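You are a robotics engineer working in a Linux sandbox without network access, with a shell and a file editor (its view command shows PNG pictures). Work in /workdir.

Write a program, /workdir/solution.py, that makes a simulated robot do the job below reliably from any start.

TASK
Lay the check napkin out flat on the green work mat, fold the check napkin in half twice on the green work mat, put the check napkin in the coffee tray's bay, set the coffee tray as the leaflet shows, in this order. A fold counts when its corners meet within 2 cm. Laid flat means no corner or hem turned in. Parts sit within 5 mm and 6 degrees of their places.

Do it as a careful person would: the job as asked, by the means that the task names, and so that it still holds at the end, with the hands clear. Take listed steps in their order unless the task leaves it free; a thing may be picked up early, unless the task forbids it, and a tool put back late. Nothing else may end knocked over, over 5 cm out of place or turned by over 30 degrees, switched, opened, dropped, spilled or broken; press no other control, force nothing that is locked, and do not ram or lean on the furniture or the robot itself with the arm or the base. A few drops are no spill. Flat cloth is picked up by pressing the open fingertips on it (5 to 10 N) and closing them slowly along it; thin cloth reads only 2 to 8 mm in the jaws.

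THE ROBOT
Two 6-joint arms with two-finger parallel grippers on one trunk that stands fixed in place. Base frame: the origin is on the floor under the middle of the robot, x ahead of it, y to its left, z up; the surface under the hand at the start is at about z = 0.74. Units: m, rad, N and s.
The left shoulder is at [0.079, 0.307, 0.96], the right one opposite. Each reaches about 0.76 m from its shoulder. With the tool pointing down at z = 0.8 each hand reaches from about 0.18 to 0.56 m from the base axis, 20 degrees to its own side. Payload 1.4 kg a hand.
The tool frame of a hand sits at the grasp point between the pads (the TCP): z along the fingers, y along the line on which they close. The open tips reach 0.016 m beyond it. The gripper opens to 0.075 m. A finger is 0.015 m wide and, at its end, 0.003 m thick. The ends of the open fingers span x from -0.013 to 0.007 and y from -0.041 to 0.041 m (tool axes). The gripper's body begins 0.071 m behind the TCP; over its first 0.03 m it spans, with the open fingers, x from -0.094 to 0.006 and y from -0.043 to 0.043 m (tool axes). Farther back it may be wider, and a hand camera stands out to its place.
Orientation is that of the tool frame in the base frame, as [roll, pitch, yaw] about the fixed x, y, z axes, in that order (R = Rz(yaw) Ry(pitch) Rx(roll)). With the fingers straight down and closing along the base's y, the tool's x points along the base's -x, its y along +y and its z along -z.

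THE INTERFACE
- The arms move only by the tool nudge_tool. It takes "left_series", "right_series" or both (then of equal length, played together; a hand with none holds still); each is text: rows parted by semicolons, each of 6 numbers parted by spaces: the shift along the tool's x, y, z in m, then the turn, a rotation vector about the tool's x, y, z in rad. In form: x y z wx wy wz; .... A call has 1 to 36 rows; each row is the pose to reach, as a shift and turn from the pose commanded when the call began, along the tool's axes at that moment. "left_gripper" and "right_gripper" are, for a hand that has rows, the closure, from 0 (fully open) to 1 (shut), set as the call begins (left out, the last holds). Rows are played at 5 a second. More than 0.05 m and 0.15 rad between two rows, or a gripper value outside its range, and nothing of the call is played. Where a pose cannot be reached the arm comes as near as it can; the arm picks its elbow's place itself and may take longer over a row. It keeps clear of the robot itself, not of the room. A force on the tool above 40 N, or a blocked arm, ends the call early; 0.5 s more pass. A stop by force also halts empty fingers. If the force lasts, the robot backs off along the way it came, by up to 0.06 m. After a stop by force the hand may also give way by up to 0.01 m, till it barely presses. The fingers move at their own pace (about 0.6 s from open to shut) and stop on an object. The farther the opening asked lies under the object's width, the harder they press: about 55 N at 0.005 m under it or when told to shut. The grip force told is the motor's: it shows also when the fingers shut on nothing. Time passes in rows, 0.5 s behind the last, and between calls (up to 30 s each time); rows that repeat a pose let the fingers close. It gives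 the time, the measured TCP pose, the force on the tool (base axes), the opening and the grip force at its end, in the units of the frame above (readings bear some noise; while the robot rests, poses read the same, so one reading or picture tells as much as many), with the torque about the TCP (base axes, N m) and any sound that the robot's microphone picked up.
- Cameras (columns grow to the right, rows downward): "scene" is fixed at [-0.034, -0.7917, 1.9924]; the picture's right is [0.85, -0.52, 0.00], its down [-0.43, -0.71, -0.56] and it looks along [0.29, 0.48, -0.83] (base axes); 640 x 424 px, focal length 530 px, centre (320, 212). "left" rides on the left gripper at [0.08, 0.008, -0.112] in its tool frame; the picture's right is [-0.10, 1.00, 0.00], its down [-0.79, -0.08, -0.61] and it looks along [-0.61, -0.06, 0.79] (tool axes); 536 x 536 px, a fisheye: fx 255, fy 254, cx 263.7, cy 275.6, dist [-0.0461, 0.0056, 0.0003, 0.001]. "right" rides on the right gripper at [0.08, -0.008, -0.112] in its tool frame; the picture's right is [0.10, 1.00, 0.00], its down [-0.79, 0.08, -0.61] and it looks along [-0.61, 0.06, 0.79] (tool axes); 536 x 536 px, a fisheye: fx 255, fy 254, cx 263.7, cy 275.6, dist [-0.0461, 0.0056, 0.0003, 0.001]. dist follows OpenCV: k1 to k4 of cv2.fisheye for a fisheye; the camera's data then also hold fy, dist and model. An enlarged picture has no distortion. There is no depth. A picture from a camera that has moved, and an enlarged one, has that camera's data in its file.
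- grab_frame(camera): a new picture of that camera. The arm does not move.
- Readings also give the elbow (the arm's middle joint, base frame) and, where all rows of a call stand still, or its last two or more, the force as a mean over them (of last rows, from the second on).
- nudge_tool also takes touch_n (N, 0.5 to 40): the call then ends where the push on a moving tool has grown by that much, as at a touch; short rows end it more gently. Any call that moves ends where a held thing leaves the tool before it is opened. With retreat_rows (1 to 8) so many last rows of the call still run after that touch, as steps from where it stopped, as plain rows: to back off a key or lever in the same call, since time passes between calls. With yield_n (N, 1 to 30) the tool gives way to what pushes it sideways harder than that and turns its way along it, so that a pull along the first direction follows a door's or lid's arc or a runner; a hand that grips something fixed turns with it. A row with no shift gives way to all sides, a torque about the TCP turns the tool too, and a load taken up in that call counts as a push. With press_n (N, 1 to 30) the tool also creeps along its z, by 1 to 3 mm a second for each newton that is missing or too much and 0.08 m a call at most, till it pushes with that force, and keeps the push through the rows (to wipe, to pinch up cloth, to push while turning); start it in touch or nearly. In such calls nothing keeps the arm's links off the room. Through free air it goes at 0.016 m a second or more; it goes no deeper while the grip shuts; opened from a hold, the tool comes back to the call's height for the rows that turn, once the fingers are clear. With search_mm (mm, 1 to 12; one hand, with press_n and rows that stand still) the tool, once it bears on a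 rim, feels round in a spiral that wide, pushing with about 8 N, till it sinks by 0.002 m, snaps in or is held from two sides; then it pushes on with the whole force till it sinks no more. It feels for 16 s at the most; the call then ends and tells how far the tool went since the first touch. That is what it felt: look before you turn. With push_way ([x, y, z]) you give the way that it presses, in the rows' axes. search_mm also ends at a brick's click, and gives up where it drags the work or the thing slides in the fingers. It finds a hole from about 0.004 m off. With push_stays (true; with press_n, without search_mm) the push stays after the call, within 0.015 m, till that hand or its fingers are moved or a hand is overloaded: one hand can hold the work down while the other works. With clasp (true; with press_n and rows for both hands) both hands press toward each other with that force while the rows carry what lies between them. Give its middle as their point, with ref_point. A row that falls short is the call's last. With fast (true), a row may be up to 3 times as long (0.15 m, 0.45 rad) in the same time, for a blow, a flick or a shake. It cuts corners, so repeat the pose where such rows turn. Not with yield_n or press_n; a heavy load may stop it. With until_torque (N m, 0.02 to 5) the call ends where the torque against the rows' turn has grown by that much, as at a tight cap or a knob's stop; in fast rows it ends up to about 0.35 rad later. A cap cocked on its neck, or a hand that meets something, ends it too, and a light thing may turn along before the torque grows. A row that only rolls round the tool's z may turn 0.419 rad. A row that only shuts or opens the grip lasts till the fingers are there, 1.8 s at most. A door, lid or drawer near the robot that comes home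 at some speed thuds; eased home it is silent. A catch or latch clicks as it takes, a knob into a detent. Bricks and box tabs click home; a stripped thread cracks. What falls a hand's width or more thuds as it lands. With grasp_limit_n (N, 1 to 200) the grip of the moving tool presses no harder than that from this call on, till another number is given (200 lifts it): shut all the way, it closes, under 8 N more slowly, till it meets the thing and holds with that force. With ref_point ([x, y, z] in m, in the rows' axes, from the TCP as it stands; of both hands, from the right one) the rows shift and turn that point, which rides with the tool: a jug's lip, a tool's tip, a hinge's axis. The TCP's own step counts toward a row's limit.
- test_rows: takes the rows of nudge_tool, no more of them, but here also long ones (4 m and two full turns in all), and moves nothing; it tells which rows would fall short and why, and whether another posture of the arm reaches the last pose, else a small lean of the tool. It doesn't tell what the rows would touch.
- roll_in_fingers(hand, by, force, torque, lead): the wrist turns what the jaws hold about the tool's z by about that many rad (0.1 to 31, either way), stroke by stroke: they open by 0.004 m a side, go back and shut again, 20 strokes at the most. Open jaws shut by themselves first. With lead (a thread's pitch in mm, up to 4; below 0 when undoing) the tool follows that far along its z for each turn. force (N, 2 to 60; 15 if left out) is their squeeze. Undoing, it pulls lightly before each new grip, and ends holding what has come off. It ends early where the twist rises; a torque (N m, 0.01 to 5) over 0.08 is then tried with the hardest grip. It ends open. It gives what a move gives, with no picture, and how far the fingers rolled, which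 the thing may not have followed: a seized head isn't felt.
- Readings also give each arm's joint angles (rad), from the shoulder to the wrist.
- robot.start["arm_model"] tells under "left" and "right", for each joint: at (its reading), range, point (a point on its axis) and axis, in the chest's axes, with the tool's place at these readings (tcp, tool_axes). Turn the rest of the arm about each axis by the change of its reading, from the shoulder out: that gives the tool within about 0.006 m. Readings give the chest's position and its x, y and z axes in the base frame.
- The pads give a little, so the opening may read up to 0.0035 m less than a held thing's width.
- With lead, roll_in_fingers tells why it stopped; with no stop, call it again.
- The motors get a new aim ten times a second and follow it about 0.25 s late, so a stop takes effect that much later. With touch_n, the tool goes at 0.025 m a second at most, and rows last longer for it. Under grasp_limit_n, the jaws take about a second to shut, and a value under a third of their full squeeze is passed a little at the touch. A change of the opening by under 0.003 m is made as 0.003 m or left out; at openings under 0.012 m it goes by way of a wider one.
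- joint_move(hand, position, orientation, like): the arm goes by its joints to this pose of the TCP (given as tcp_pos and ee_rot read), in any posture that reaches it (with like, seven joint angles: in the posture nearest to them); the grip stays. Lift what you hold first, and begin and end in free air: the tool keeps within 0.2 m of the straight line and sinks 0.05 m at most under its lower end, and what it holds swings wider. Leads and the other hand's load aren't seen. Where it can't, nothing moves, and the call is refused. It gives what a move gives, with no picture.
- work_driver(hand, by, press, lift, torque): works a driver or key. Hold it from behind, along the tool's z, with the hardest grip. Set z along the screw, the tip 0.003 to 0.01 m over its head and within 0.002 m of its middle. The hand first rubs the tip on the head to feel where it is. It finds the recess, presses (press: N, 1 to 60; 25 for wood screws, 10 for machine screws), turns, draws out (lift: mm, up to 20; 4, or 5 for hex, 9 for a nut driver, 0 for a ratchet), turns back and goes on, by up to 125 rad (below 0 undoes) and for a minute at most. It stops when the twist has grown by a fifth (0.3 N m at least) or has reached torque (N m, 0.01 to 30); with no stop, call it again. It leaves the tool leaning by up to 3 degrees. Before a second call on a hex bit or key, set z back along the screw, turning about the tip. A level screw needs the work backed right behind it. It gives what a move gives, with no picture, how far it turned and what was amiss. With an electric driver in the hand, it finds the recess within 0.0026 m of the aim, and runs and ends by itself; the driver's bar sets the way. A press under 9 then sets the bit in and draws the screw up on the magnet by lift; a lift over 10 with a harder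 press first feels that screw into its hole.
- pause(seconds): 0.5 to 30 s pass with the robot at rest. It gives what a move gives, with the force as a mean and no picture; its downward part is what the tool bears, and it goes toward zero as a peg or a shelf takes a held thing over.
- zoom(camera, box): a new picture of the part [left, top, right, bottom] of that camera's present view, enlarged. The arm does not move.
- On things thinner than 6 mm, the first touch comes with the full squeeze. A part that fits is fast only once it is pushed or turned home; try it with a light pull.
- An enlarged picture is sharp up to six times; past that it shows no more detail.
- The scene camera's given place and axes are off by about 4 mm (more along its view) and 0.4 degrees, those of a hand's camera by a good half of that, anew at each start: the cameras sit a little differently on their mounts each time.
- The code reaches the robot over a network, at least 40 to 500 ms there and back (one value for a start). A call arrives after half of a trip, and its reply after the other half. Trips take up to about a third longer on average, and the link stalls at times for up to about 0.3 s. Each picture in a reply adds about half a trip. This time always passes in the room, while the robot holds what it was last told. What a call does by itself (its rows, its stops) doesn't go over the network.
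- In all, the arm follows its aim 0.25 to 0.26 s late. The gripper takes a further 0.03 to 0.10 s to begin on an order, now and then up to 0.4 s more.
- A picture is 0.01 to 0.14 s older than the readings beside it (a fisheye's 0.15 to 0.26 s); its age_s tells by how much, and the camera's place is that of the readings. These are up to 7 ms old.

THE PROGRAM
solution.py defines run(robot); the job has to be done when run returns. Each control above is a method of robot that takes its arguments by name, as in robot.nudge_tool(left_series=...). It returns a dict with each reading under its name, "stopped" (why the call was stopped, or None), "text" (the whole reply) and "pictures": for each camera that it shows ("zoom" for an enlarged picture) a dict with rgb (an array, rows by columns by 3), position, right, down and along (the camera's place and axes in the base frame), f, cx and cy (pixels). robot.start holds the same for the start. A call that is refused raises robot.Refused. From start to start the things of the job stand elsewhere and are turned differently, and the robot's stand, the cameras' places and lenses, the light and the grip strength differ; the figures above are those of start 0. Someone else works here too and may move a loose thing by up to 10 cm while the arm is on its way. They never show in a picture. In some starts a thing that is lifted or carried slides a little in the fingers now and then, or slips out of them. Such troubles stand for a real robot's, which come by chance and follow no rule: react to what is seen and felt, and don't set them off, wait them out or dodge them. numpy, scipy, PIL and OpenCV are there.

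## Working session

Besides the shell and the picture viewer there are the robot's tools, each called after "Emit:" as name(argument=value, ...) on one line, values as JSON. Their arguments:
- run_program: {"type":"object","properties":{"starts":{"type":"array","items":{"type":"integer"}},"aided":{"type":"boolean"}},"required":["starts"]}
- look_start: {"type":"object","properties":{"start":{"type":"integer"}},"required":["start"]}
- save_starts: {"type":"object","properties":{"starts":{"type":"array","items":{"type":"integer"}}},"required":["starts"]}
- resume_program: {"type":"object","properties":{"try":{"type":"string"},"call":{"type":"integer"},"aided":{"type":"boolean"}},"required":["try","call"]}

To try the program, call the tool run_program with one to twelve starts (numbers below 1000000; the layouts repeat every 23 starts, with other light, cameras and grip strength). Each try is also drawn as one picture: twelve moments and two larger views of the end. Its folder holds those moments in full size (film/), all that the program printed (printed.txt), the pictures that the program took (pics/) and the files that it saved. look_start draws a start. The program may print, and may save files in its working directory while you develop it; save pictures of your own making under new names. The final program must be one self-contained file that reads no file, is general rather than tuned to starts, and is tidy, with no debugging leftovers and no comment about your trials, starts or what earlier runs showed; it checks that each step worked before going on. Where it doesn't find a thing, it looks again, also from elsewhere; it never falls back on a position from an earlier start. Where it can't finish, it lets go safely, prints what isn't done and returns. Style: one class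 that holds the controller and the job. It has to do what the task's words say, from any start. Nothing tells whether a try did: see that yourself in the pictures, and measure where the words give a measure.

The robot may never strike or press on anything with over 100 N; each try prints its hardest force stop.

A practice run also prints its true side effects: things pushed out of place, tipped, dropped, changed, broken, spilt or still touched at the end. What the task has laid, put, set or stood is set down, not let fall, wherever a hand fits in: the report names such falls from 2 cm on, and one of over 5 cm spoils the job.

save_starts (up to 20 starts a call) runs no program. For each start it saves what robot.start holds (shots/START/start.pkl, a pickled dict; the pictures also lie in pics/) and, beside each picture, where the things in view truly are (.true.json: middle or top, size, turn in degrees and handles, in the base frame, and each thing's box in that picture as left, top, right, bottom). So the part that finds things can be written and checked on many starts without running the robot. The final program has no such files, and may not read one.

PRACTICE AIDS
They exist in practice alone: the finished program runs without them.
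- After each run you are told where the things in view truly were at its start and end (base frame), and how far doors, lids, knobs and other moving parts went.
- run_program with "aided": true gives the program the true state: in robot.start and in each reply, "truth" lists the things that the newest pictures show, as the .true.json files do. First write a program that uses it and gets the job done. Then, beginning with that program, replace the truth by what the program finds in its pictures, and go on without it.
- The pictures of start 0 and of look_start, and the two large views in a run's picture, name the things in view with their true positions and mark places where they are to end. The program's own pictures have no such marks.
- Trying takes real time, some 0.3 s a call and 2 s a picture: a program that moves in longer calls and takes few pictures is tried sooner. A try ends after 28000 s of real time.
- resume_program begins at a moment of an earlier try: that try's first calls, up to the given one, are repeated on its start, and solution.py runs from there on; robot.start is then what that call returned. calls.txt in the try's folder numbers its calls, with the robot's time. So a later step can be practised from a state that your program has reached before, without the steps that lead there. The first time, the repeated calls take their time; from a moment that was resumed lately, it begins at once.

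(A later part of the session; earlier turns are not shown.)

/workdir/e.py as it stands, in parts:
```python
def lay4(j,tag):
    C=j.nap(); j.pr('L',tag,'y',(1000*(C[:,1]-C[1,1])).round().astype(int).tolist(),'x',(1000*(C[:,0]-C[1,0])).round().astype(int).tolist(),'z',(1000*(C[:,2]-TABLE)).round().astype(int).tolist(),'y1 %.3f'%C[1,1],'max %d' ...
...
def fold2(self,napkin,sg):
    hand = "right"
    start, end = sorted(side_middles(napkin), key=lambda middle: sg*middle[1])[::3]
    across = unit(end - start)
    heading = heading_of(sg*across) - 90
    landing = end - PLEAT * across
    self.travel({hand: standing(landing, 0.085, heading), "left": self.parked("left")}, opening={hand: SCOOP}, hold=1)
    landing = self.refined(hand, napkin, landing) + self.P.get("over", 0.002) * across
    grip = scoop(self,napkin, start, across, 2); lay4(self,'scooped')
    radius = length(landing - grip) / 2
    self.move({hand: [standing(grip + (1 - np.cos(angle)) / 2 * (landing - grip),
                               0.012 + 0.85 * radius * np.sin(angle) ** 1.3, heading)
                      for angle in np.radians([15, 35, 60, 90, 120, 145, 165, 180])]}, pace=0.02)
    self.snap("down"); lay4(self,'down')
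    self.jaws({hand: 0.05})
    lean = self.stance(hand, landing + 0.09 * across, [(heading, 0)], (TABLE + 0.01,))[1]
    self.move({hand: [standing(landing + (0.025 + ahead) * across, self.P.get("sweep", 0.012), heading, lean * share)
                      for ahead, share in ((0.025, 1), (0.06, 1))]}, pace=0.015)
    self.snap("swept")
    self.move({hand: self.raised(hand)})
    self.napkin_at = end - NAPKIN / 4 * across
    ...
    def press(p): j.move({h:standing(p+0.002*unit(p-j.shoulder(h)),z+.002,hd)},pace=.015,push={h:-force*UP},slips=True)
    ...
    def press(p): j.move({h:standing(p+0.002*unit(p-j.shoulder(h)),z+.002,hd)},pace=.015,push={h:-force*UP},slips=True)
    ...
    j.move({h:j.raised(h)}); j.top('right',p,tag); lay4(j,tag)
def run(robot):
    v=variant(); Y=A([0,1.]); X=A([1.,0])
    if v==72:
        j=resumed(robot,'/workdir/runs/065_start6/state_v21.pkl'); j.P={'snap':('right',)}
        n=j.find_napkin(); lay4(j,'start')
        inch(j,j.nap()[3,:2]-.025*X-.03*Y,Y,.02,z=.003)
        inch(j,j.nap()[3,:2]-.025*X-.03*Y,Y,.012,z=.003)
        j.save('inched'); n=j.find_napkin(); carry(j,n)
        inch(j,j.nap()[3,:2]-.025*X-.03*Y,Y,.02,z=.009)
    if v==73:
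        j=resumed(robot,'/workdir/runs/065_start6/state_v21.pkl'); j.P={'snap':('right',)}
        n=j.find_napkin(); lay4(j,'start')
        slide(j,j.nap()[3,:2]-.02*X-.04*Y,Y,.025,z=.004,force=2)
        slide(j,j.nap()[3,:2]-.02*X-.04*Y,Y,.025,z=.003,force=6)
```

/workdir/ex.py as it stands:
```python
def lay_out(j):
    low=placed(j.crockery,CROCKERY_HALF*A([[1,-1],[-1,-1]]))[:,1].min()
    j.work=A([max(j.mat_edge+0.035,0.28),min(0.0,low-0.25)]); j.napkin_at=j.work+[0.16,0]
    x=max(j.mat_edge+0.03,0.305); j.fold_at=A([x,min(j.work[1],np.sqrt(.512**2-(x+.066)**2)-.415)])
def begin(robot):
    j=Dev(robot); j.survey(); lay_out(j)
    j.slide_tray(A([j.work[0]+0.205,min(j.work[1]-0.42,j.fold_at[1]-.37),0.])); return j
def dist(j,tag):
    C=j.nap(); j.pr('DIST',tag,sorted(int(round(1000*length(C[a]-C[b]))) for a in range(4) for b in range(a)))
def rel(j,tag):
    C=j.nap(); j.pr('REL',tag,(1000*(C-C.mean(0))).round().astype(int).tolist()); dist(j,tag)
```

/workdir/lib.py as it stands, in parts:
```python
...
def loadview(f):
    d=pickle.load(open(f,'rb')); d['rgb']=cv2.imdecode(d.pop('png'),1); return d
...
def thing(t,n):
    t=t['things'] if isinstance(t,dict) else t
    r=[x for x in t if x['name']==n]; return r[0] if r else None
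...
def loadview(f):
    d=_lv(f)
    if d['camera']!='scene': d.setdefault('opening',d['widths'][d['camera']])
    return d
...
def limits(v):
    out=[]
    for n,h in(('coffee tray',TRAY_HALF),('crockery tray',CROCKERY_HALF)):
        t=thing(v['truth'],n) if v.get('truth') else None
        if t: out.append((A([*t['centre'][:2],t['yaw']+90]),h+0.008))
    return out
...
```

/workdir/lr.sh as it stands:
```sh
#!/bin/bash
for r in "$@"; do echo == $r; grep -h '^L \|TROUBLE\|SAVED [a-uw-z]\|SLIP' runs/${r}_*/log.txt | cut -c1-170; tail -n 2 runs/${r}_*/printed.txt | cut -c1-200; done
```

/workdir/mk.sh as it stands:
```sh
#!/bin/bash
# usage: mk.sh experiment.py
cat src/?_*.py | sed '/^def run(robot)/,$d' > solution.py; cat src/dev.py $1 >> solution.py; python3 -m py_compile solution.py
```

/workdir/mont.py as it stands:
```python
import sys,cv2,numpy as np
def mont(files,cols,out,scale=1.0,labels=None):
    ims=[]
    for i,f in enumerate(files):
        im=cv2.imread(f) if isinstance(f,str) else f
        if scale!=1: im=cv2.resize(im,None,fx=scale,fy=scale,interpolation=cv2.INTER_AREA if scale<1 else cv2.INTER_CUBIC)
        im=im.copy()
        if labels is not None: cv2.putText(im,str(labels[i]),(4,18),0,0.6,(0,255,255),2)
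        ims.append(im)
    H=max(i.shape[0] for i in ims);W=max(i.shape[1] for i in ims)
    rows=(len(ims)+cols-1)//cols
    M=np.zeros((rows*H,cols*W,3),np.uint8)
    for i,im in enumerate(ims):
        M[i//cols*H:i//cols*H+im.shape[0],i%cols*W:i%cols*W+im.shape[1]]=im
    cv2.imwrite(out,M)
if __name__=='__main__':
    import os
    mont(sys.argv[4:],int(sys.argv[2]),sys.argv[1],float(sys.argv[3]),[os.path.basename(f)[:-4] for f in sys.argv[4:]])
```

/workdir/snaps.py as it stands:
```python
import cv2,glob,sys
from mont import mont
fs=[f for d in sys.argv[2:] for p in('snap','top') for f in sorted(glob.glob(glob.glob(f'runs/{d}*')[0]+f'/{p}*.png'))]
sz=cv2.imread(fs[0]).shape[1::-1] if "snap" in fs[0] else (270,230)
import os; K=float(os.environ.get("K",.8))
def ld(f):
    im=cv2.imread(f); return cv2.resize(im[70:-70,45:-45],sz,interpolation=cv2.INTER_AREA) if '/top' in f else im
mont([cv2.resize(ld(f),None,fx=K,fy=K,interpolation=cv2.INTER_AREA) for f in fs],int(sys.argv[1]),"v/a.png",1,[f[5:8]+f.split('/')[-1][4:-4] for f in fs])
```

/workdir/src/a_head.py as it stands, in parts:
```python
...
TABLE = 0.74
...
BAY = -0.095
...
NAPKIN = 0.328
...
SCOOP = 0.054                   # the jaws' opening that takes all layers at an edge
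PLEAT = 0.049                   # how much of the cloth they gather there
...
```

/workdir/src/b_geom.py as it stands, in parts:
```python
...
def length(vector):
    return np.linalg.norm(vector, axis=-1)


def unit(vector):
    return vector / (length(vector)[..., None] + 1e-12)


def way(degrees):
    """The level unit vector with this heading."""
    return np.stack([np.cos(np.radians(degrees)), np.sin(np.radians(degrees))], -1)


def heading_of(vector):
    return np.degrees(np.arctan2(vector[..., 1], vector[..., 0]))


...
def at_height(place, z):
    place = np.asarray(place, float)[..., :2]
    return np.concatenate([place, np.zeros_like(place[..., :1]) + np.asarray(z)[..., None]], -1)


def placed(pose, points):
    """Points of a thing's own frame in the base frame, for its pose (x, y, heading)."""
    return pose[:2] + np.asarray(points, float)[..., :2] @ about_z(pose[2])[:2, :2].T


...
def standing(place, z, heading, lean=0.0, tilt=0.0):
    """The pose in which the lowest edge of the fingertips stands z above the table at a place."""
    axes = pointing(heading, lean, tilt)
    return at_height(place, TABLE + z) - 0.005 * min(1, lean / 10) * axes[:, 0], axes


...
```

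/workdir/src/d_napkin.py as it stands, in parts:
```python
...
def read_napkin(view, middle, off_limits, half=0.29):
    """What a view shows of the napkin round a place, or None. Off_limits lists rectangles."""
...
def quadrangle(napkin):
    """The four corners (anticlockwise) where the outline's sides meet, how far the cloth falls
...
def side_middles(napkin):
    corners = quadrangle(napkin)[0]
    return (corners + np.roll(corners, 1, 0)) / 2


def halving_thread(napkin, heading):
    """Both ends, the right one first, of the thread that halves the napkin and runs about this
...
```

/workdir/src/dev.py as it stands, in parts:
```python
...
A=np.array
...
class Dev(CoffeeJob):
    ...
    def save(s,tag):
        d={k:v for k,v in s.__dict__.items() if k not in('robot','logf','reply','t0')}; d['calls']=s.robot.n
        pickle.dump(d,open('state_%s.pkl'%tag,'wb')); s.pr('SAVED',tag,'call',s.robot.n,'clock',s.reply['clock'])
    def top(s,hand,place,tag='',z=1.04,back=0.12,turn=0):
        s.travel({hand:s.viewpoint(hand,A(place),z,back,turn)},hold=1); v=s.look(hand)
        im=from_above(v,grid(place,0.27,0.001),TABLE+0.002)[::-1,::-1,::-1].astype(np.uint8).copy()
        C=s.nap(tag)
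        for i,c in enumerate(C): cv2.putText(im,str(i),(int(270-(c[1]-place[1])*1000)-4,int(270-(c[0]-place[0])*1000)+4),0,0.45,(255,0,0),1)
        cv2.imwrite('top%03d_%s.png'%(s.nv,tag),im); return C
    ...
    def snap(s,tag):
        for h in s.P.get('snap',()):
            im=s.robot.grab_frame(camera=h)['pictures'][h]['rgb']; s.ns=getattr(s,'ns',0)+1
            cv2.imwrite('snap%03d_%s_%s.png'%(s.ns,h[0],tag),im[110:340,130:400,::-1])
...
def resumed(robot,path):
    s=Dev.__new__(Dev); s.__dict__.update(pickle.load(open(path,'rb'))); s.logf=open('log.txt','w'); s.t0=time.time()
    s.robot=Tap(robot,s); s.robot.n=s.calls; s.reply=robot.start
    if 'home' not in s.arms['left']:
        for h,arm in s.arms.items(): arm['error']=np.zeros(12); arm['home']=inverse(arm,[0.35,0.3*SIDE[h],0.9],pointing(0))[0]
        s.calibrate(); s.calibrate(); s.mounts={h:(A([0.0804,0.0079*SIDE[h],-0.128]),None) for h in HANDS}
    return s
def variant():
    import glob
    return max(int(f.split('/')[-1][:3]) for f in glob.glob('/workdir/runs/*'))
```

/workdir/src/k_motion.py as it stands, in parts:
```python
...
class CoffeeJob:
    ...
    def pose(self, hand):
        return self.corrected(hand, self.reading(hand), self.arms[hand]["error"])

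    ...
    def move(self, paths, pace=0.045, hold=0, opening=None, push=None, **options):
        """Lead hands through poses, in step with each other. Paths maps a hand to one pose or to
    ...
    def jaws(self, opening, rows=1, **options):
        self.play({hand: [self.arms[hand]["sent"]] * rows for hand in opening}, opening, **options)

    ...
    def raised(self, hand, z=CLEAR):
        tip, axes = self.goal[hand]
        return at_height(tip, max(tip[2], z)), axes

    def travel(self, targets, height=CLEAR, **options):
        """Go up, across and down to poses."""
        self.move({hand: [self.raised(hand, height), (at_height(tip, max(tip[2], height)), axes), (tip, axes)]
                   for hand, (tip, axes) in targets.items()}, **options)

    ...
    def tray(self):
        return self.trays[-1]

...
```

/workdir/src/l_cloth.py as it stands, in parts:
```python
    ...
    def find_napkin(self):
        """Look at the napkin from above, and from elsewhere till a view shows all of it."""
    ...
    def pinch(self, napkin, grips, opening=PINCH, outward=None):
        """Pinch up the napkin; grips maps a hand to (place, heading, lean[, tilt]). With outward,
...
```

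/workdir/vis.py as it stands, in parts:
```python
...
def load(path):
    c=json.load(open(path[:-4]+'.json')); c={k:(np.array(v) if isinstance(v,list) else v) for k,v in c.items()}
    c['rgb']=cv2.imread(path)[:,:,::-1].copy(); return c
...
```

View /workdir/v/a.png

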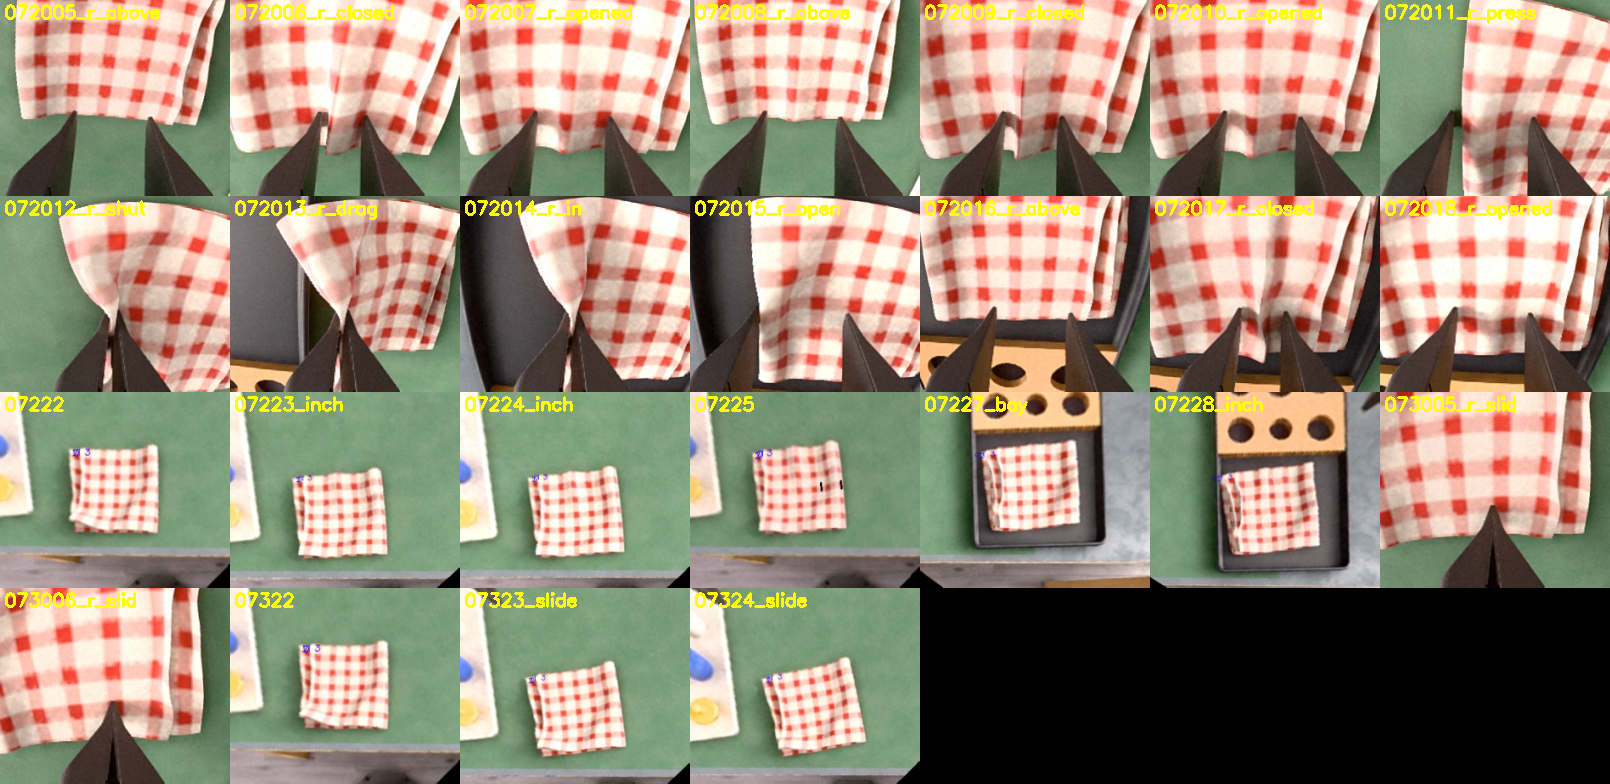

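```bash
cd /workdir
grep -v 'NAP  \|SAVED' runs/070_start6/log.txt | sed -n 1,42p | cut -c1-150; grep -v 'NAP  \|SAVED' runs/065_start6/log.txt | grep -A26 'DIST fold1' | cut -c1-150 | grep -v work_jaws
```

```text
  find_napkin<find_napkin c103 t 170.1 1 l [0.255 0.438 0.97 ] err [-2.  0.  0.] F [-0.6, -2.4, -1.1] w 0.0197 0.0
  find_napkin<find_napkin c103 t 170.1 1 r [ 0.275 -0.179  1.039] err [ 1.  2. -1.] F [0.4, -0.2, 0.3] w 0.0197 0.1
  view 19 right find_napkin
NAP look [[0.454, 0.043, 0.741], [0.455, 0.037, 0.743], [0.457, -0.297, 0.742], [0.455, -0.286, 0.741]] 0.5 0.751
  fold2<run c105 t 173.5 5 r [ 0.375 -0.245  0.825] err [-2. -2.  0.] F [0.2, -1.0, 0.9] w 0.0537 0.1
  fold2<run c105 t 173.5 5 l [0.255 0.438 0.97 ] err [-1.  0.  0.] F [-1.1, -0.8, -1.3] w 0.0197 0.1
  view 20 right refined
SHIFT right [-0.0018 -0.0053] 0.9857008
  pinch<pinch c107 t 176.6 9 r [0.38  0.025 0.825] err [-1.  2. -0.] F [-1.4, -1.7, -0.5] w 0.0537 0.1
  view 21 right refined
SHIFT right [-0.008  -0.0045] 0.9780392
  pinch<pinch c109 t 178.2 11 r [0.373 0.02  0.763] err [-1.  1.  1.] F [-0.6, 0.3, 0.5] w 0.0537 0.0
  press_on_cloth<pinch c110 t 179.6 13 r [0.373 0.02  0.741] err [-2.  0. -1.] F [1.1, 0.5, 8.2] w 0.0537 0.1
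  press_on_cloth<work_jaws c112 t 180.6 17 r [0.375 0.018 0.741] err [ 1.  5. -1.] F [1.3, 2.8, 6.7] w 0.0537 0.0
  jaws<work_jaws c113 t 182.0 21 r [0.376 0.017 0.741] err [ 1.  4. -1.] F [0.9, 2.5, 7.0] w 0.0394 0.1
  press_on_cloth<work_jaws c114 t 182.9 24 r [0.376 0.015 0.741] err [ 1.  8. -1.] F [1.6, 2.5, 6.5] w 0.0394 0.0
  jaws<work_jaws c115 t 184.7 32 r [0.376 0.008 0.741] err [ 2.  2. -1.] F [0.7, 1.6, 6.1] w 0.0246 0.5
  press_on_cloth<work_jaws c116 t 186.0 37 r [0.376 0.006 0.741] err [ 2.  6. -1.] F [1.9, 3.3, 6.9] w 0.0273 0.0
SLIP
  play<play c118 t 188.4 48 r [0.376 0.003 0.741] err [ 1. -1. -1.] F [0.9, 3.2, 5.4] w 0.0119 0.0
  jaws<work_jaws c118 t 188.4 48 r [0.376 0.003 0.741] err [ 1. -1. -1.] F [0.9, 3.2, 5.4] w 0.0119 0.0
  press_on_cloth<work_jaws c119 t 189.3 52 r [0.376 0.    0.741] err [ 2.  7. -1.] F [0.7, 3.7, 7.4] w 0.0119 0.0
  jaws<work_jaws c120 t 191.0 58 r [ 0.377 -0.003  0.741] err [ 3.  4. -1.] F [0.4, 2.7, 7.3] w 0.0032 30.8
  jaws<pinch c121 t 191.8 60 r [ 0.377 -0.003  0.741] err [ 3.  4. -1.] F [0.7, 2.2, 7.5] w 0.0032 30.7
  jaws<pinch c122 t 193.1 64 r [ 0.377 -0.003  0.741] err [ 3.  4. -1.] F [1.2, 2.1, 5.5] w 0.0027 49.9
  pinch<pinch c124 t 194.3 68 r [ 0.37  -0.011  0.745] err [-4. -4. -7.] F [-0.4, 1.1, -0.1] w 0.0027 50.0
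W [0.0027]
L scooped y [0, 0, -314, -304] x [-15, 0, 28, 26] z [20, 11, 3, 1] y1 0.021 max 317 top 32 hand [ 0.37  -0.011  0.745] 0.0027
  fold2<run c125 t 198.9 79 r [ 0.376 -0.251  0.75 ] err [ 1. -1. -2.] F [-0.5, 0.2, 1.9] w 0.0027 50.2
L down y [9, 0, -70, -59] x [-15, 0, 18, 16] z [13, 18, 2, 1] y1 -0.224 max 86 top 43 hand [ 0.376 -0.251  0.75 ] 0.0027
  jaws<fold2 c127 t 200.3 85 r [ 0.375 -0.252  0.75 ] err [-0. -2. -2.] F [0.3, 0.2, 0.3] w 0.0502 0.0
  fold2<run c128 t 202.4 91 r [ 0.371 -0.337  0.747] err [-3. -2. -5.] F [0.3, 0.1, -0.3] w 0.0502 0.1
  fold2<run c130 t 203.8 95 r [ 0.372 -0.337  0.852] err [-2. -2. -3.] F [-0.1, 0.9, -1.3] w 0.0502 0.0
  find_napkin<find_napkin c131 t 206.2 96 l [0.255 0.438 0.971] err [-1.  1.  1.] F [0.1, 0.2, -0.5] w 0.0197 0.1
  find_napkin<find_napkin c131 t 206.2 96 r [ 0.26  -0.243  1.039] err [-2. -0. -1.] F [0.1, -0.6, -0.5] w 0.0502 0.1
  view 22 right find_napkin
NAP look [[0.446, -0.31, 0.753], [0.448, -0.315, 0.741], [0.458, -0.295, 0.741], [0.455, -0.283, 0.741]] 0.27 0.757
L fold2 y [5, 0, 20, 32] x [-2, 0, 10, 7] z [13, 1, 1, 1] y1 -0.315 max 32 top 17 hand [ 0.26  -0.243  1.039] 0.0502
  pinch<pinch c133 t 209.1 100 r [ 0.375 -0.286  0.823] err [ 1. -1. -2.] F [-0.4, -0.3, 0.7] w 0.0543 0.0
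  view 23 right refined
SHIFT right [-0.0035 -0.004 ] 0.9807215
  pinch<pinch c135 t 210.7 102 r [ 0.37  -0.289  0.761] err [-0.  0. -1.] F [0.3, 0.4, 0.3] w 0.0543 0.0
DIST fold1 [6, 11, 323, 329, 334, 340]
QUAD area 0.52 [[0.295, -0.289], [0.458, -0.293], [0.464, 0.044], [0.299, 0.044]] short [0.001 0.003 0.006 0.   ] stray 0.004 sides [0.333 0.163 0.337
  fold_over<run c103 t 171.9 406 r [ 0.38  -0.006  0.824] err [-0. -1. -1.] F [-1.7, -1.0, -0.1] w 0.0537 0.1
  fold_over<run c103 t 171.9 406 l [0.255 0.438 0.97 ] err [-1.  0.  0.] F [-0.6, -0.9, -0.2] w 0.0197 0.1
  view 19 right refined
SHIFT right [-0.0087 -0.0042] 0.9815095
  pinch<pinch c105 t 174.9 411 r [ 0.377 -0.271  0.826] err [ 1. -2.  1.] F [0.2, 0.3, 0.6] w 0.0537 0.1
  view 20 right refined
SHIFT right [-0.0006 -0.0061] 0.9855283
  pinch<pinch c107 t 176.5 414 r [ 0.375 -0.276  0.761] err [-1. -1. -1.] F [-0.7, 0.1, -0.7] w 0.0537 0.1
  press_on_cloth<pinch c108 t 177.9 417 r [ 0.376 -0.277  0.739] err [-2. -2. -3.] F [1.3, 0.6, 8.1] w 0.0537 0.0
  jaws<pinch c118 t 187.9 456 r [ 0.376 -0.254  0.739] err [-3. -6. -3.] F [-0.5, -1.8, 7.3] w 0.0027 30.7
  jaws<pinch c119 t 188.7 461 r [ 0.376 -0.255  0.739] err [-3. -7. -3.] F [-1.8, -1.6, 7.6] w 0.0024 50.3
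  pinch<pinch c121 t 190.0 468 r [ 0.377 -0.249  0.751] err [-1. -1. -1.] F [0.4, 0.7, -0.4] w 0.0024 49.4
W [0.0024]
  fold_over<run c122 t 194.6 485 r [ 0.373 -0.006  0.754] err [1. 1. 2.] F [-2.0, -2.8, 1.9] w 0.0024 50.4
NAP down [[0.454, 0.041, 0.741], [0.456, 0.036, 0.743], [0.445, -0.035, 0.748], [0.449, -0.03, 0.745]] 0.26 0.78
  jaws<fold_over c124 t 196.0 491 r [ 0.374 -0.005  0.752] err [ 2.  2. -0.] F [-0.2, -0.3, 0.5] w 0.05 0.0
  fold_over<run c125 t 198.1 497 r [0.374 0.077 0.752] err [ 1. -1. -0.] F [-1.9, -3.2, 0.5] w 0.05 0.1
```

```bash
cd /workdir; python3 - <<'E'
s=open('e.py').read()
s=s[:s.index('def run(robot)')]
s=s.replace('''    self.move({hand: [standing(landing + (0.025 + ahead) * across, self.P.get("sweep", 0.012), heading, lean * share)
                      for ahead, share in ((0.025, 1), (0.06, 1))]}, pace=0.015)
''','''    glide(self,[landing+a*across for a in (.006,.03,.055,.085)],self.P.get("sweep", 0.014),heading,lean)
''')
s+='''def glide(j,places,z,*st):
    h='right'; off=0
    for p in places:
        j.move({h:standing(p,z+off,*st)},pace=.015); miss=standing(p,z,*st)[0][2]-j.pose(h)[0][2]; off=np.clip(off+.8*miss,-.004,.008); lay4(j,'glide')
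def farcarry(j,n,tilt=3,pleat=PLEAT,lift=.06,aside=0):
    h='right'; near,far=sorted(side_middles(n),key=lambda m:m[0])[::3]; u=unit(near-far); h0=heading_of(u)%360-90
    j.pinch(n,{h:(far+(PLEAT-SCOOP/2)*u+aside*way(h0),h0,0,tilt)},SCOOP,{h:-u}); grip=j.goal[h][0][:2]; lay4(j,'up')
    bay,hd=placed(j.tray,[BAY,0]),j.tray[2]; end=bay-(NAPKIN/4-pleat)*way(hd+90)+aside*way(hd); rim=end+.19*way(hd+90)
    mid=grip+np.clip(length(rim-grip)*.5,0,.1)*unit(rim-grip)+[.03,0]
    j.move({h:[(at_height(grip+[.01,0],TABLE+lift),j.goal[h][1]),standing(mid,lift,(h0+2*hd)/3),standing(rim,lift,hd)]},pace=.022); lay4(j,'drag'); j.snap('drag')
    j.move({h:[standing(end+.04*way(hd+90),lift,hd),standing(end,.026,hd)]},pace=.022); lay4(j,'in'); j.snap('in')
    j.jaws({h:.06}); lay4(j,'open'); j.snap('open'); j.move({h:j.raised(h)}); j.top('right',bay,'bay'); lay4(j,'bay'); j.save('bay')
    left=way(hd+90)
    j.travel({h:standing(end+.04*left,.023,hd)},opening={h:0}); glide(j,[end+a*left for a in (.034,.005,-.025,-.055)],.021,hd); j.snap('swept'); j.move({h:j.raised(h)}); j.top('right',bay,'swept'); lay4(j,'swept')
def run(robot):
    v=variant(); Y=A([0,1.]); X=A([1.,0])
    if v==74:
        j=resumed(robot,'/workdir/runs/067_start6/state_v27.pkl'); j.P={'snap':('right',)}
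        n=j.find_napkin(); lay4(j,'start'); farcarry(j,n)
    if v==75:
        j=resumed(robot,'/workdir/runs/065_start6/state_v18.pkl'); j.P={'snap':('right',),'over':-.006}
        n=j.find_napkin(); fold2(j,n,-1); n=j.find_napkin(); lay4(j,'fold2'); farcarry(j,n)
'''
open('e.py','w').write(s)
E
cat ex.py e.py > e10.py; ./mk.sh e10.py
```

```text
(no output)
```

Emit:
resume_program(try="067_start6", call=168, aided=true)

```text
start 6: the program ran to its end; ended at 309 s after 37 calls; force stops 0; side effects: none; picture: runs/074_start6/film.png
truly, at the start (base frame, m): check napkin middle [0.481, -0.065, 0.763], its own corners [[0.52, 0.063, 0.743], [0.489, -0.054, 0.74], [0.372, -0.16, 0.741], [0.527, -0.074, 0.751]], 20% lying open; green work mat top [0.52, -0.05, 0.74], turned 0.0 degrees; coffee tray's bay top [0.478, -0.372, 0.746], turned -104.0 degrees; coffee tray middle [0.57, -0.395, 0.75], turned -104.0 degrees; blue coffee beaker middle [0.364, 0.262, 0.771], turned -82.0 degrees; blue coffee beaker middle [0.459, 0.189, 0.771], turned -82.0 degrees; cream pourer middle [0.543, 0.2, 0.778], turned -82.0 degrees; small tumbler middle [0.532, 0.285, 0.782], turned -82.0 degrees; small tumbler middle [0.628, 0.212, 0.782], turned -82.0 degrees; yellow sugar pot middle [0.448, 0.273, 0.77], turned -82.0 degrees; sugar pot lid middle [0.375, 0.178, 0.759], turned -82.0 degrees; crockery tray middle [0.496, 0.237, 0.746], turned -82.0 degrees
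truly, at the end (base frame, m): check napkin middle [0.397, -0.547, 0.751], its own corners [[0.457, -0.618, 0.747], [0.475, -0.622, 0.747], [0.476, -0.623, 0.748], [0.477, -0.615, 0.752]], 25% lying open; green work mat top [0.52, -0.05, 0.74], turned 0.0 degrees; coffee tray's bay top [0.398, -0.549, 0.746], turned -88.0 degrees; coffee tray middle [0.493, -0.546, 0.75], turned -88.0 degrees; blue coffee beaker middle [0.364, 0.262, 0.771], turned -82.0 degrees; blue coffee beaker middle [0.459, 0.189, 0.771], turned -82.0 degrees; cream pourer middle [0.543, 0.2, 0.778], turned -82.0 degrees; small tumbler middle [0.532, 0.285, 0.782], turned -82.0 degrees; small tumbler middle [0.628, 0.212, 0.782], turned -82.0 degrees; yellow sugar pot middle [0.448, 0.273, 0.77], turned -82.0 degrees; sugar pot lid middle [0.375, 0.178, 0.759], turned -82.0 degrees; crockery tray middle [0.496, 0.237, 0.746], turned -82.0 degrees
```

Emit:
resume_program(try="065_start6", call=102, aided=true)

```text
start 6: the program ran to its end; ended at 261 s after 77 calls; force stops 0; side effects: none; picture: runs/075_start6/film.png
truly, at the start (base frame, m): check napkin middle [0.481, -0.065, 0.763], its own corners [[0.52, 0.063, 0.743], [0.489, -0.054, 0.74], [0.372, -0.16, 0.741], [0.527, -0.074, 0.751]], 20% lying open; green work mat top [0.52, -0.05, 0.74], turned 0.0 degrees; coffee tray's bay top [0.478, -0.372, 0.746], turned -104.0 degrees; coffee tray middle [0.57, -0.395, 0.75], turned -104.0 degrees; blue coffee beaker middle [0.364, 0.262, 0.771], turned -82.0 degrees; blue coffee beaker middle [0.459, 0.189, 0.771], turned -82.0 degrees; cream pourer middle [0.543, 0.2, 0.778], turned -82.0 degrees; small tumbler middle [0.532, 0.285, 0.782], turned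 -82.0 degrees; small tumbler middle [0.628, 0.212, 0.782], turned -82.0 degrees; yellow sugar pot middle [0.448, 0.273, 0.77], turned -82.0 degrees; sugar pot lid middle [0.375, 0.178, 0.759], turned -82.0 degrees; crockery tray middle [0.496, 0.237, 0.746], turned -82.0 degrees
truly, at the end (base frame, m): check napkin middle [0.397, -0.536, 0.749], its own corners [[0.324, -0.615, 0.756], [0.318, -0.616, 0.748], [0.323, -0.619, 0.747], [0.327, -0.615, 0.747]], 26% lying open; green work mat top [0.52, -0.05, 0.74], turned 0.0 degrees; coffee tray's bay top [0.398, -0.549, 0.746], turned -88.0 degrees; coffee tray middle [0.493, -0.546, 0.75], turned -88.0 degrees; blue coffee beaker middle [0.364, 0.262, 0.771], turned -82.0 degrees; blue coffee beaker middle [0.459, 0.189, 0.771], turned -82.0 degrees; cream pourer middle [0.543, 0.2, 0.778], turned -82.0 degrees; small tumbler middle [0.532, 0.285, 0.782], turned -82.0 degrees; small tumbler middle [0.628, 0.212, 0.782], turned -82.0 degrees; yellow sugar pot middle [0.448, 0.273, 0.77], turned -82.0 degrees; sugar pot lid middle [0.375, 0.178, 0.759], turned -82.0 degrees; crockery tray middle [0.496, 0.237, 0.746], turned -82.0 degrees
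```

```bash
cd /workdir; ./lr.sh 074 075;  K=.85 python3 snaps.py 7 074 075
```

```text
== 074
L start y [-3, 0, 5, -3] x [-2, 0, -7, -18] z [1, 1, 7, 10] y1 0.036 max 20 top 19 hand [ 0.285 -0.114  1.04 ] 0.0497
L up y [-8, 0, 4, 16] x [-4, 0, -19, -36] z [19, 16, 43, 43] y1 0.004 max 47 top 43 hand [ 0.411 -0.04   0.753] 0.0035
L drag y [5, 0, 27, 41] x [-4, 0, 6, 14] z [63, 60, 91, 98] y1 -0.436 max 57 top 97 hand [ 0.399 -0.398  0.803] 0.0035
L in y [4, 0, 16, 35] x [-5, 0, 0, 9] z [18, 14, 53, 58] y1 -0.619 max 56 top 58 hand [ 0.401 -0.59   0.766] 0.0035
L open y [5, 0, -1, 9] x [-18, 0, 0, 2] z [7, 7, 10, 11] y1 -0.622 max 20 top 31 hand [ 0.402 -0.592  0.766] 0.0597
L bay y [5, 0, -1, 9] x [-18, 0, 0, 2] z [7, 7, 10, 11] y1 -0.622 max 20 top 31 hand [ 0.304 -0.485  1.041] 0.0597
SAVED bay call 196 clock 297.2
L glide y [5, 0, -1, 9] x [-18, 0, 0, 2] z [7, 7, 10, 11] y1 -0.622 max 20 top 31 hand [ 0.401 -0.554  0.76 ] 0.0
L glide y [5, 0, -1, 9] x [-18, 0, 0, 2] z [7, 7, 10, 11] y1 -0.622 max 20 top 31 hand [ 0.401 -0.583  0.762] 0.0
L glide y [4, 0, -1, 7] x [-18, 0, 1, 2] z [6, 7, 8, 11] y1 -0.622 max 20 top 28 hand [ 0.401 -0.613  0.761] 0.0
L glide y [4, 0, -1, 7] x [-18, 0, 1, 2] z [7, 7, 8, 12] y1 -0.622 max 20 top 28 hand [ 0.402 -0.644  0.761] 0.0
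L swept y [4, 0, -1, 7] x [-18, 0, 1, 2] z [7, 7, 8, 12] y1 -0.622 max 20 top 28 hand [ 0.304 -0.485  1.041] 0.0
== 075
SLIP
L scooped y [8, 0, -309, -299] x [-24, 0, 18, 16] z [18, 5, 2, 1] y1 0.015 max 320 top 34 hand [ 0.372 -0.01   0.746] 0.003
L down y [7, 0, -72, -62] x [-12, 0, 11, 9] z [12, 26, 2, 1] y1 -0.222 max 82 top 44 hand [ 0.376 -0.244  0.751] 0.003
L glide y [6, 0, -74, -64] x [-10, 0, 8, 6] z [15, 20, 2, 1] y1 -0.220 max 83 top 32 hand [ 0.374 -0.251  0.748] 0.0505
L glide y [15, 0, -52, -42] x [-12, 0, 11, 9] z [36, 41, 2, 1] y1 -0.242 max 78 top 41 hand [ 0.374 -0.275  0.757] 0.0505
L glide y [15, 0, 5, 15] x [-8, 0, 10, 8] z [29, 5, 1, 1] y1 -0.299 max 34 top 29 hand [ 0.373 -0.3    0.755] 0.0505
L glide y [15, 0, 5, 15] x [-5, 0, 10, 8] z [26, 5, 1, 1] y1 -0.299 max 30 top 26 hand [ 0.373 -0.329  0.755] 0.0505
L fold2 y [15, 0, 5, 15] x [-5, 0, 10, 8] z [26, 5, 1, 1] y1 -0.299 max 30 top 26 hand [ 0.262 -0.242  1.04 ] 0.0505
L up y [8, 0, 5, 17] x [-11, 0, 7, 4] z [37, 15, 14, 12] y1 -0.296 max 30 top 37 hand [ 0.405 -0.211  0.748] 0.0051
L drag y [15, 0, -4, 0] x [-7, 0, 6, 14] z [74, 51, 50, 41] y1 -0.437 max 41 top 85 hand [ 0.398 -0.399  0.8  ] 0.0046
L in y [6, 0, -2, 3] x [3, 0, 4, 9] z [42, 17, 15, 7] y1 -0.617 max 35 top 52 hand [ 0.403 -0.591  0.767] 0.0046
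L open y [1, 0, -3, 1] x [6, 0, 4, 8] z [16, 8, 7, 7] y1 -0.616 max 10 top 23 hand [ 0.404 -0.592  0.766] 0.0597
L bay y [1, 0, -3, 1] x [6, 0, 4, 8] z [16, 8, 7, 7] y1 -0.616 max 10 top 23 hand [ 0.303 -0.481  1.039] 0.0597
SAVED bay call 170 clock 249.5
L glide y [1, 0, -3, 1] x [6, 0, 4, 8] z [16, 8, 7, 7] y1 -0.616 max 10 top 23 hand [ 0.403 -0.554  0.76 ] 0.0
L glide y [1, 0, -3, 1] x [6, 0, 4, 8] z [16, 8, 7, 7] y1 -0.616 max 10 top 23 hand [ 0.403 -0.583  0.761] 0.0
L glide y [1, 0, -3, 1] x [6, 0, 5, 9] z [16, 8, 7, 7] y1 -0.616 max 10 top 23 hand [ 0.402 -0.614  0.762] 0.0
L glide y [1, 0, -3, 1] x [6, 0, 5, 9] z [16, 8, 7, 7] y1 -0.616 max 10 top 23 hand [ 0.404 -0.646  0.762] 0.0
L swept y [1, 0, -3, 1] x [6, 0, 5, 9] z [16, 8, 7, 7] y1 -0.616 max 10 top 23 hand [ 0.306 -0.482  1.042] 0.0
```

View /workdir/v/a.png

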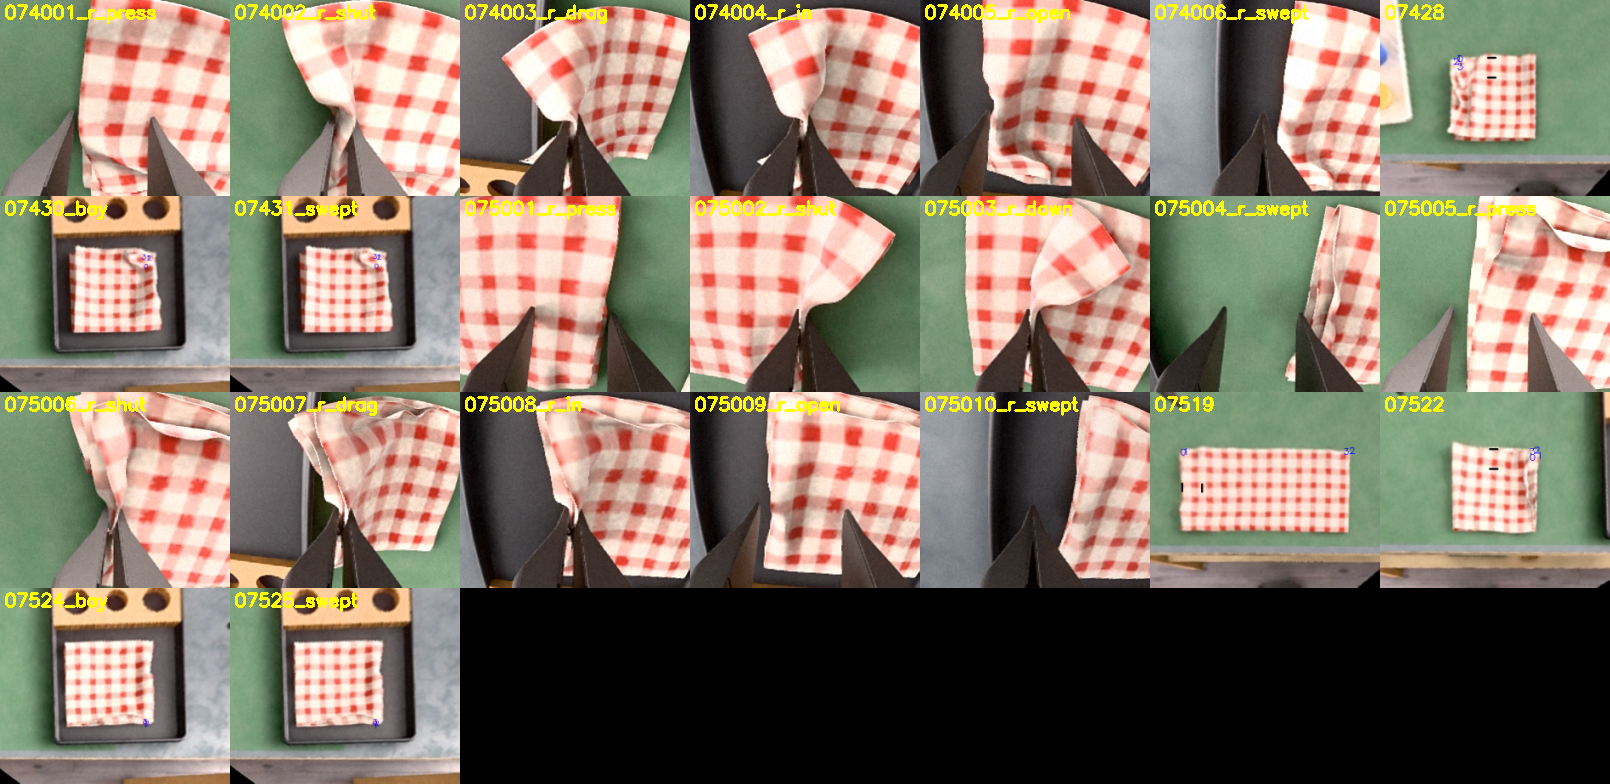

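```bash
cd /workdir
grep -B4 -A9 'TROUBLE' runs/065_start11/log.txt | grep -v 'NAP\|SAVED' | cut -c1-210 | tail -34
cat > t28.py <<'E'
from lib import *
for f in sorted(glob.glob('runs/0[5-7]*/view*.pkl')):
    d=pickle.load(open(f,'rb'))
    if d['by'] not in('find_napkin','top') or not d.get('truth'): continue
    t=thing(d['truth'],'check napkin')
    if not t or not .46<t['lies_open']<.54 or t['top_z']>.76: continue
    C=A(t['own_corners']); v=loadview(f); n=read_napkin(v,A(t['centre'][:2]),limits(v))
    c,short,stray=quadrangle(n); m=side_middles(n); near,far=sorted(m,key=lambda m:m[0])[::3]
    if length(far-near)>.2: continue
    hd=heading_of(far-near); a,b=halving_thread(n,hd)
    o=np.argsort(C[:,1]); out=[]
    for p in (o[2:],o[:2]):
        lo,hi=p[np.argsort(C[p,2])]; out.append((1000*(C[hi]-C[lo])).round().astype(int).tolist()+[lo,hi])
    print(f[5:],'s est %.0f'%(2000*((b-a)@way(hd+90))),'top-bottom L,R',out,'sides',(1000*length(c-np.roll(c,1,0))).round(),'short',(1000*short).round(),'stray %.0f'%(1000*stray))
E
python3 t28.py | cut -c1-200
```

```text
  jaws<pinch c75 t 128.4 289 l [ 0.484 -0.013  0.744] err [3. 6. 0.] F [-0.8, 2.0, 8.2] w 0.0017 34.8
  jaws<pinch c75 t 128.4 289 r [ 0.405 -0.127  0.741] err [-4. -3. -1.] F [-1.0, -1.7, 9.1] w 0.0 35.1
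  jaws<pinch c76 t 129.4 292 l [ 0.484 -0.013  0.744] err [3. 6. 0.] F [-0.7, 1.5, 8.1] w 0.0017 34.6
  jaws<pinch c76 t 129.4 292 r [ 0.405 -0.127  0.741] err [-4. -3. -1.] F [-1.6, -2.3, 9.5] w 0.0 34.7
TROUBLE an arm fell short [('right hand out of reach, approached as far as the arm can', 'row 1 (row 1: the arm would meet the other arm; short by 0.024 m and 0.052 rad)')]
  pinch<pinch c77 t 130.5 295 l [ 0.485 -0.014  0.746] err [0. 0. 0.] F [3.0, -1.5, 0.2] w 0.0017 35.1
  pinch<pinch c77 t 130.5 295 r [ 0.405 -0.127  0.741] err [0. 0. 0.] F [-1.9, -1.6, 6.7] w 0.0 34.7
FAILED an arm fell short
  jaws<let_go c78 t 132.0 301 l [ 0.483 -0.015  0.746] err [-3. -1.  0.] F [0.8, 0.1, 0.3] w 0.0397 0.0
  jaws<let_go c78 t 132.0 301 r [ 0.399 -0.129  0.742] err [-6. -2.  1.] F [-2.3, -2.0, 7.0] w 0.0397 0.1
  let_go<flatten c79 t 133.4 306 l [ 0.484 -0.016  0.855] err [-2. -2. -0.] F [-0.9, 0.3, -0.2] w 0.0397 0.1
  let_go<flatten c79 t 133.4 306 r [ 0.403 -0.126  0.842] err [ -2.   0. -13.] F [-0.7, -1.2, -2.1] w 0.0401 0.0
  find_napkin<find_napkin c80 t 137.3 310 l [0.255 0.438 0.969] err [-2.  0. -1.] F [-0.4, -0.4, -1.8] w 0.0397 0.1
  find_napkin<find_napkin c80 t 137.3 310 r [ 0.291 -0.081  1.025] err [ -1.   2. -15.] F [0.4, -0.6, -0.6] w 0.0401 0.1
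--
QUAD area 0.68 [[0.272, -0.144], [0.609, -0.136], [0.604, 0.074], [0.333, 0.107]] short [0.018 0.01  0.017 0.009] stray 0.031 sides [0.258 0.338 0.21  0.272] skew 0.030
  hem 52 3 [(array([0.337, 0.064]), -23, 0), (array([ 0.296, -0.095]), -3, 0)]
  hem 47 86 [(array([0.622, 0.102]), 14, 35), (array([ 0.602, -0.09 ]), 4, 35)]
  hem 34 86 [(array([0.621, 0.1  ]), 14, 35), (array([ 0.602, -0.089]), 4, 35)]
TROUBLE an arm fell short [('left hand out of reach, approached as far as the arm can', 'row 12 (row 12: the arm would meet the other arm; short by 0.016 m and 0.035 rad)')]
  pinch<pinch c118 t 213.1 527 l [0.329 0.077 0.859] err [0. 0. 0.] F [-2.8, 2.2, 0.7] w 0.0393 0.1
  pinch<pinch c118 t 213.1 527 r [ 0.293 -0.096  0.839] err [0. 0. 0.] F [0.2, 0.3, 2.5] w 0.0388 0.1
FAILED an arm fell short
  jaws<let_go c119 t 214.1 528 l [0.329 0.077 0.859] err [ 0. -0.  1.] F [-1.8, 1.6, 0.6] w 0.0393 0.1
  jaws<let_go c119 t 214.1 528 r [ 0.293 -0.096  0.839] err [ 0.  0. -0.] F [-0.4, 0.5, 0.3] w 0.0388 0.0
TROUBLE an arm fell short [('right hand out of reach, approached as far as the arm can', 'row 1 (row 1: the arm would meet the other arm; short by 0.019 m and 0.017 rad)')]
  let_go<flatten c120 t 215.1 529 l [0.329 0.077 0.859] err [0. 0. 0.] F [-1.2, 1.7, 0.1] w 0.0393 0.0
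  let_go<flatten c120 t 215.1 529 r [ 0.293 -0.096  0.839] err [0. 0. 0.] F [-0.3, 0.4, 0.3] w 0.0388 0.1
END an arm fell short
TROUBLE an arm fell short [('right hand out of reach, approached as far as the arm can', 'row 1 (row 1: the arm would meet the other arm; short by 0.022 m and 0.017 rad)')]
  find_napkin<find_napkin c121 t 216.2 530 l [0.329 0.077 0.859] err [0. 0. 0.] F [-1.2, 1.8, 0.1] w 0.0393 0.0
  find_napkin<find_napkin c121 t 216.2 530 r [ 0.293 -0.096  0.839] err [0. 0. 0.] F [-1.0, 0.1, 1.6] w 0.0388 0.1
054_start19/view023.pkl s est -14 top-bottom L,R [[-11, 12, 0, np.int64(1), np.int64(0)], [10, 15, 0, np.int64(2), np.int64(3)]] sides [335. 161. 347. 160.] short [ 6.  8. 10.  3.] stray 3
055_start19/view023.pkl s est -17 top-bottom L,R [[-14, 13, 1, np.int64(1), np.int64(0)], [10, 17, 0, np.int64(2), np.int64(3)]] sides [333. 159. 349. 158.] short [ 6.  8. 13.  2.] stray 3
056_start3/view031.pkl s est 8 top-bottom L,R [[11, 5, 6, np.int64(3), np.int64(0)], [-11, -9, 2, np.int64(1), np.int64(2)]] sides [343. 156. 335. 163.] short [2. 8. 1. 4.] stray 5
057_start3/view032.pkl s est 8 top-bottom L,R [[11, 5, 6, np.int64(3), np.int64(0)], [-11, -9, 2, np.int64(1), np.int64(2)]] sides [343. 157. 335. 163.] short [2. 8. 1. 3.] stray 5
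058_start3/view032.pkl s est 8 top-bottom L,R [[11, 5, 6, np.int64(3), np.int64(0)], [-11, -9, 2, np.int64(1), np.int64(2)]] sides [343. 157. 335. 162.] short [2. 8. 1. 2.] stray 5
059_start3/view032.pkl s est 8 top-bottom L,R [[11, 5, 6, np.int64(3), np.int64(0)], [-11, -9, 2, np.int64(1), np.int64(2)]] sides [343. 156. 335. 163.] short [2. 8. 1. 2.] stray 5
062_start3/view032.pkl s est 15 top-bottom L,R [[-4, 6, 8, np.int64(3), np.int64(0)], [4, 5, 0, np.int64(2), np.int64(1)]] sides [341. 165. 332. 166.] short [2. 4. 2. 5.] stray 3
063_start3/view032.pkl s est 14 top-bottom L,R [[-2, 7, 8, np.int64(3), np.int64(0)], [3, 10, 4, np.int64(2), np.int64(1)]] sides [340. 164. 337. 166.] short [1. 4. 3. 4.] stray 5
064_start14/view018.pkl s est -9 top-bottom L,R [[15, -2, 3, np.int64(0), np.int64(1)], [-31, 4, 0, np.int64(2), np.int64(3)]] sides [336. 172. 336. 161.] short [1. 2. 6. 3.] stray 4
065_start6/view018.pkl s est -2 top-bottom L,R [[1, -6, 2, np.int64(0), np.int64(1)], [2, -11, 1, np.int64(3), np.int64(2)]] sides [333. 163. 337. 166.] short [1. 3. 6. 1.] stray 4
067_start6/view024.pkl s est -14 top-bottom L,R [[1, 1, 1, np.int64(0), np.int64(1)], [-18, 6, 0, np.int64(2), np.int64(3)]] sides [336. 159. 334. 166.] short [ 7. 10.  7.  2.] stray 9
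070_start6/view019.pkl s est -4 top-bottom L,R [[1, -6, 2, np.int64(0), np.int64(1)], [2, -11, 1, np.int64(3), np.int64(2)]] sides [335. 161. 339. 167.] short [1. 3. 6. 3.] stray 4
075_start6/view019.pkl s est -8 top-bottom L,R [[1, -6, 2, np.int64(0), np.int64(1)], [2, -11, 1, np.int64(3), np.int64(2)]] sides [332. 163. 340. 165.] short [1. 3. 7. 1.] stray 4
```

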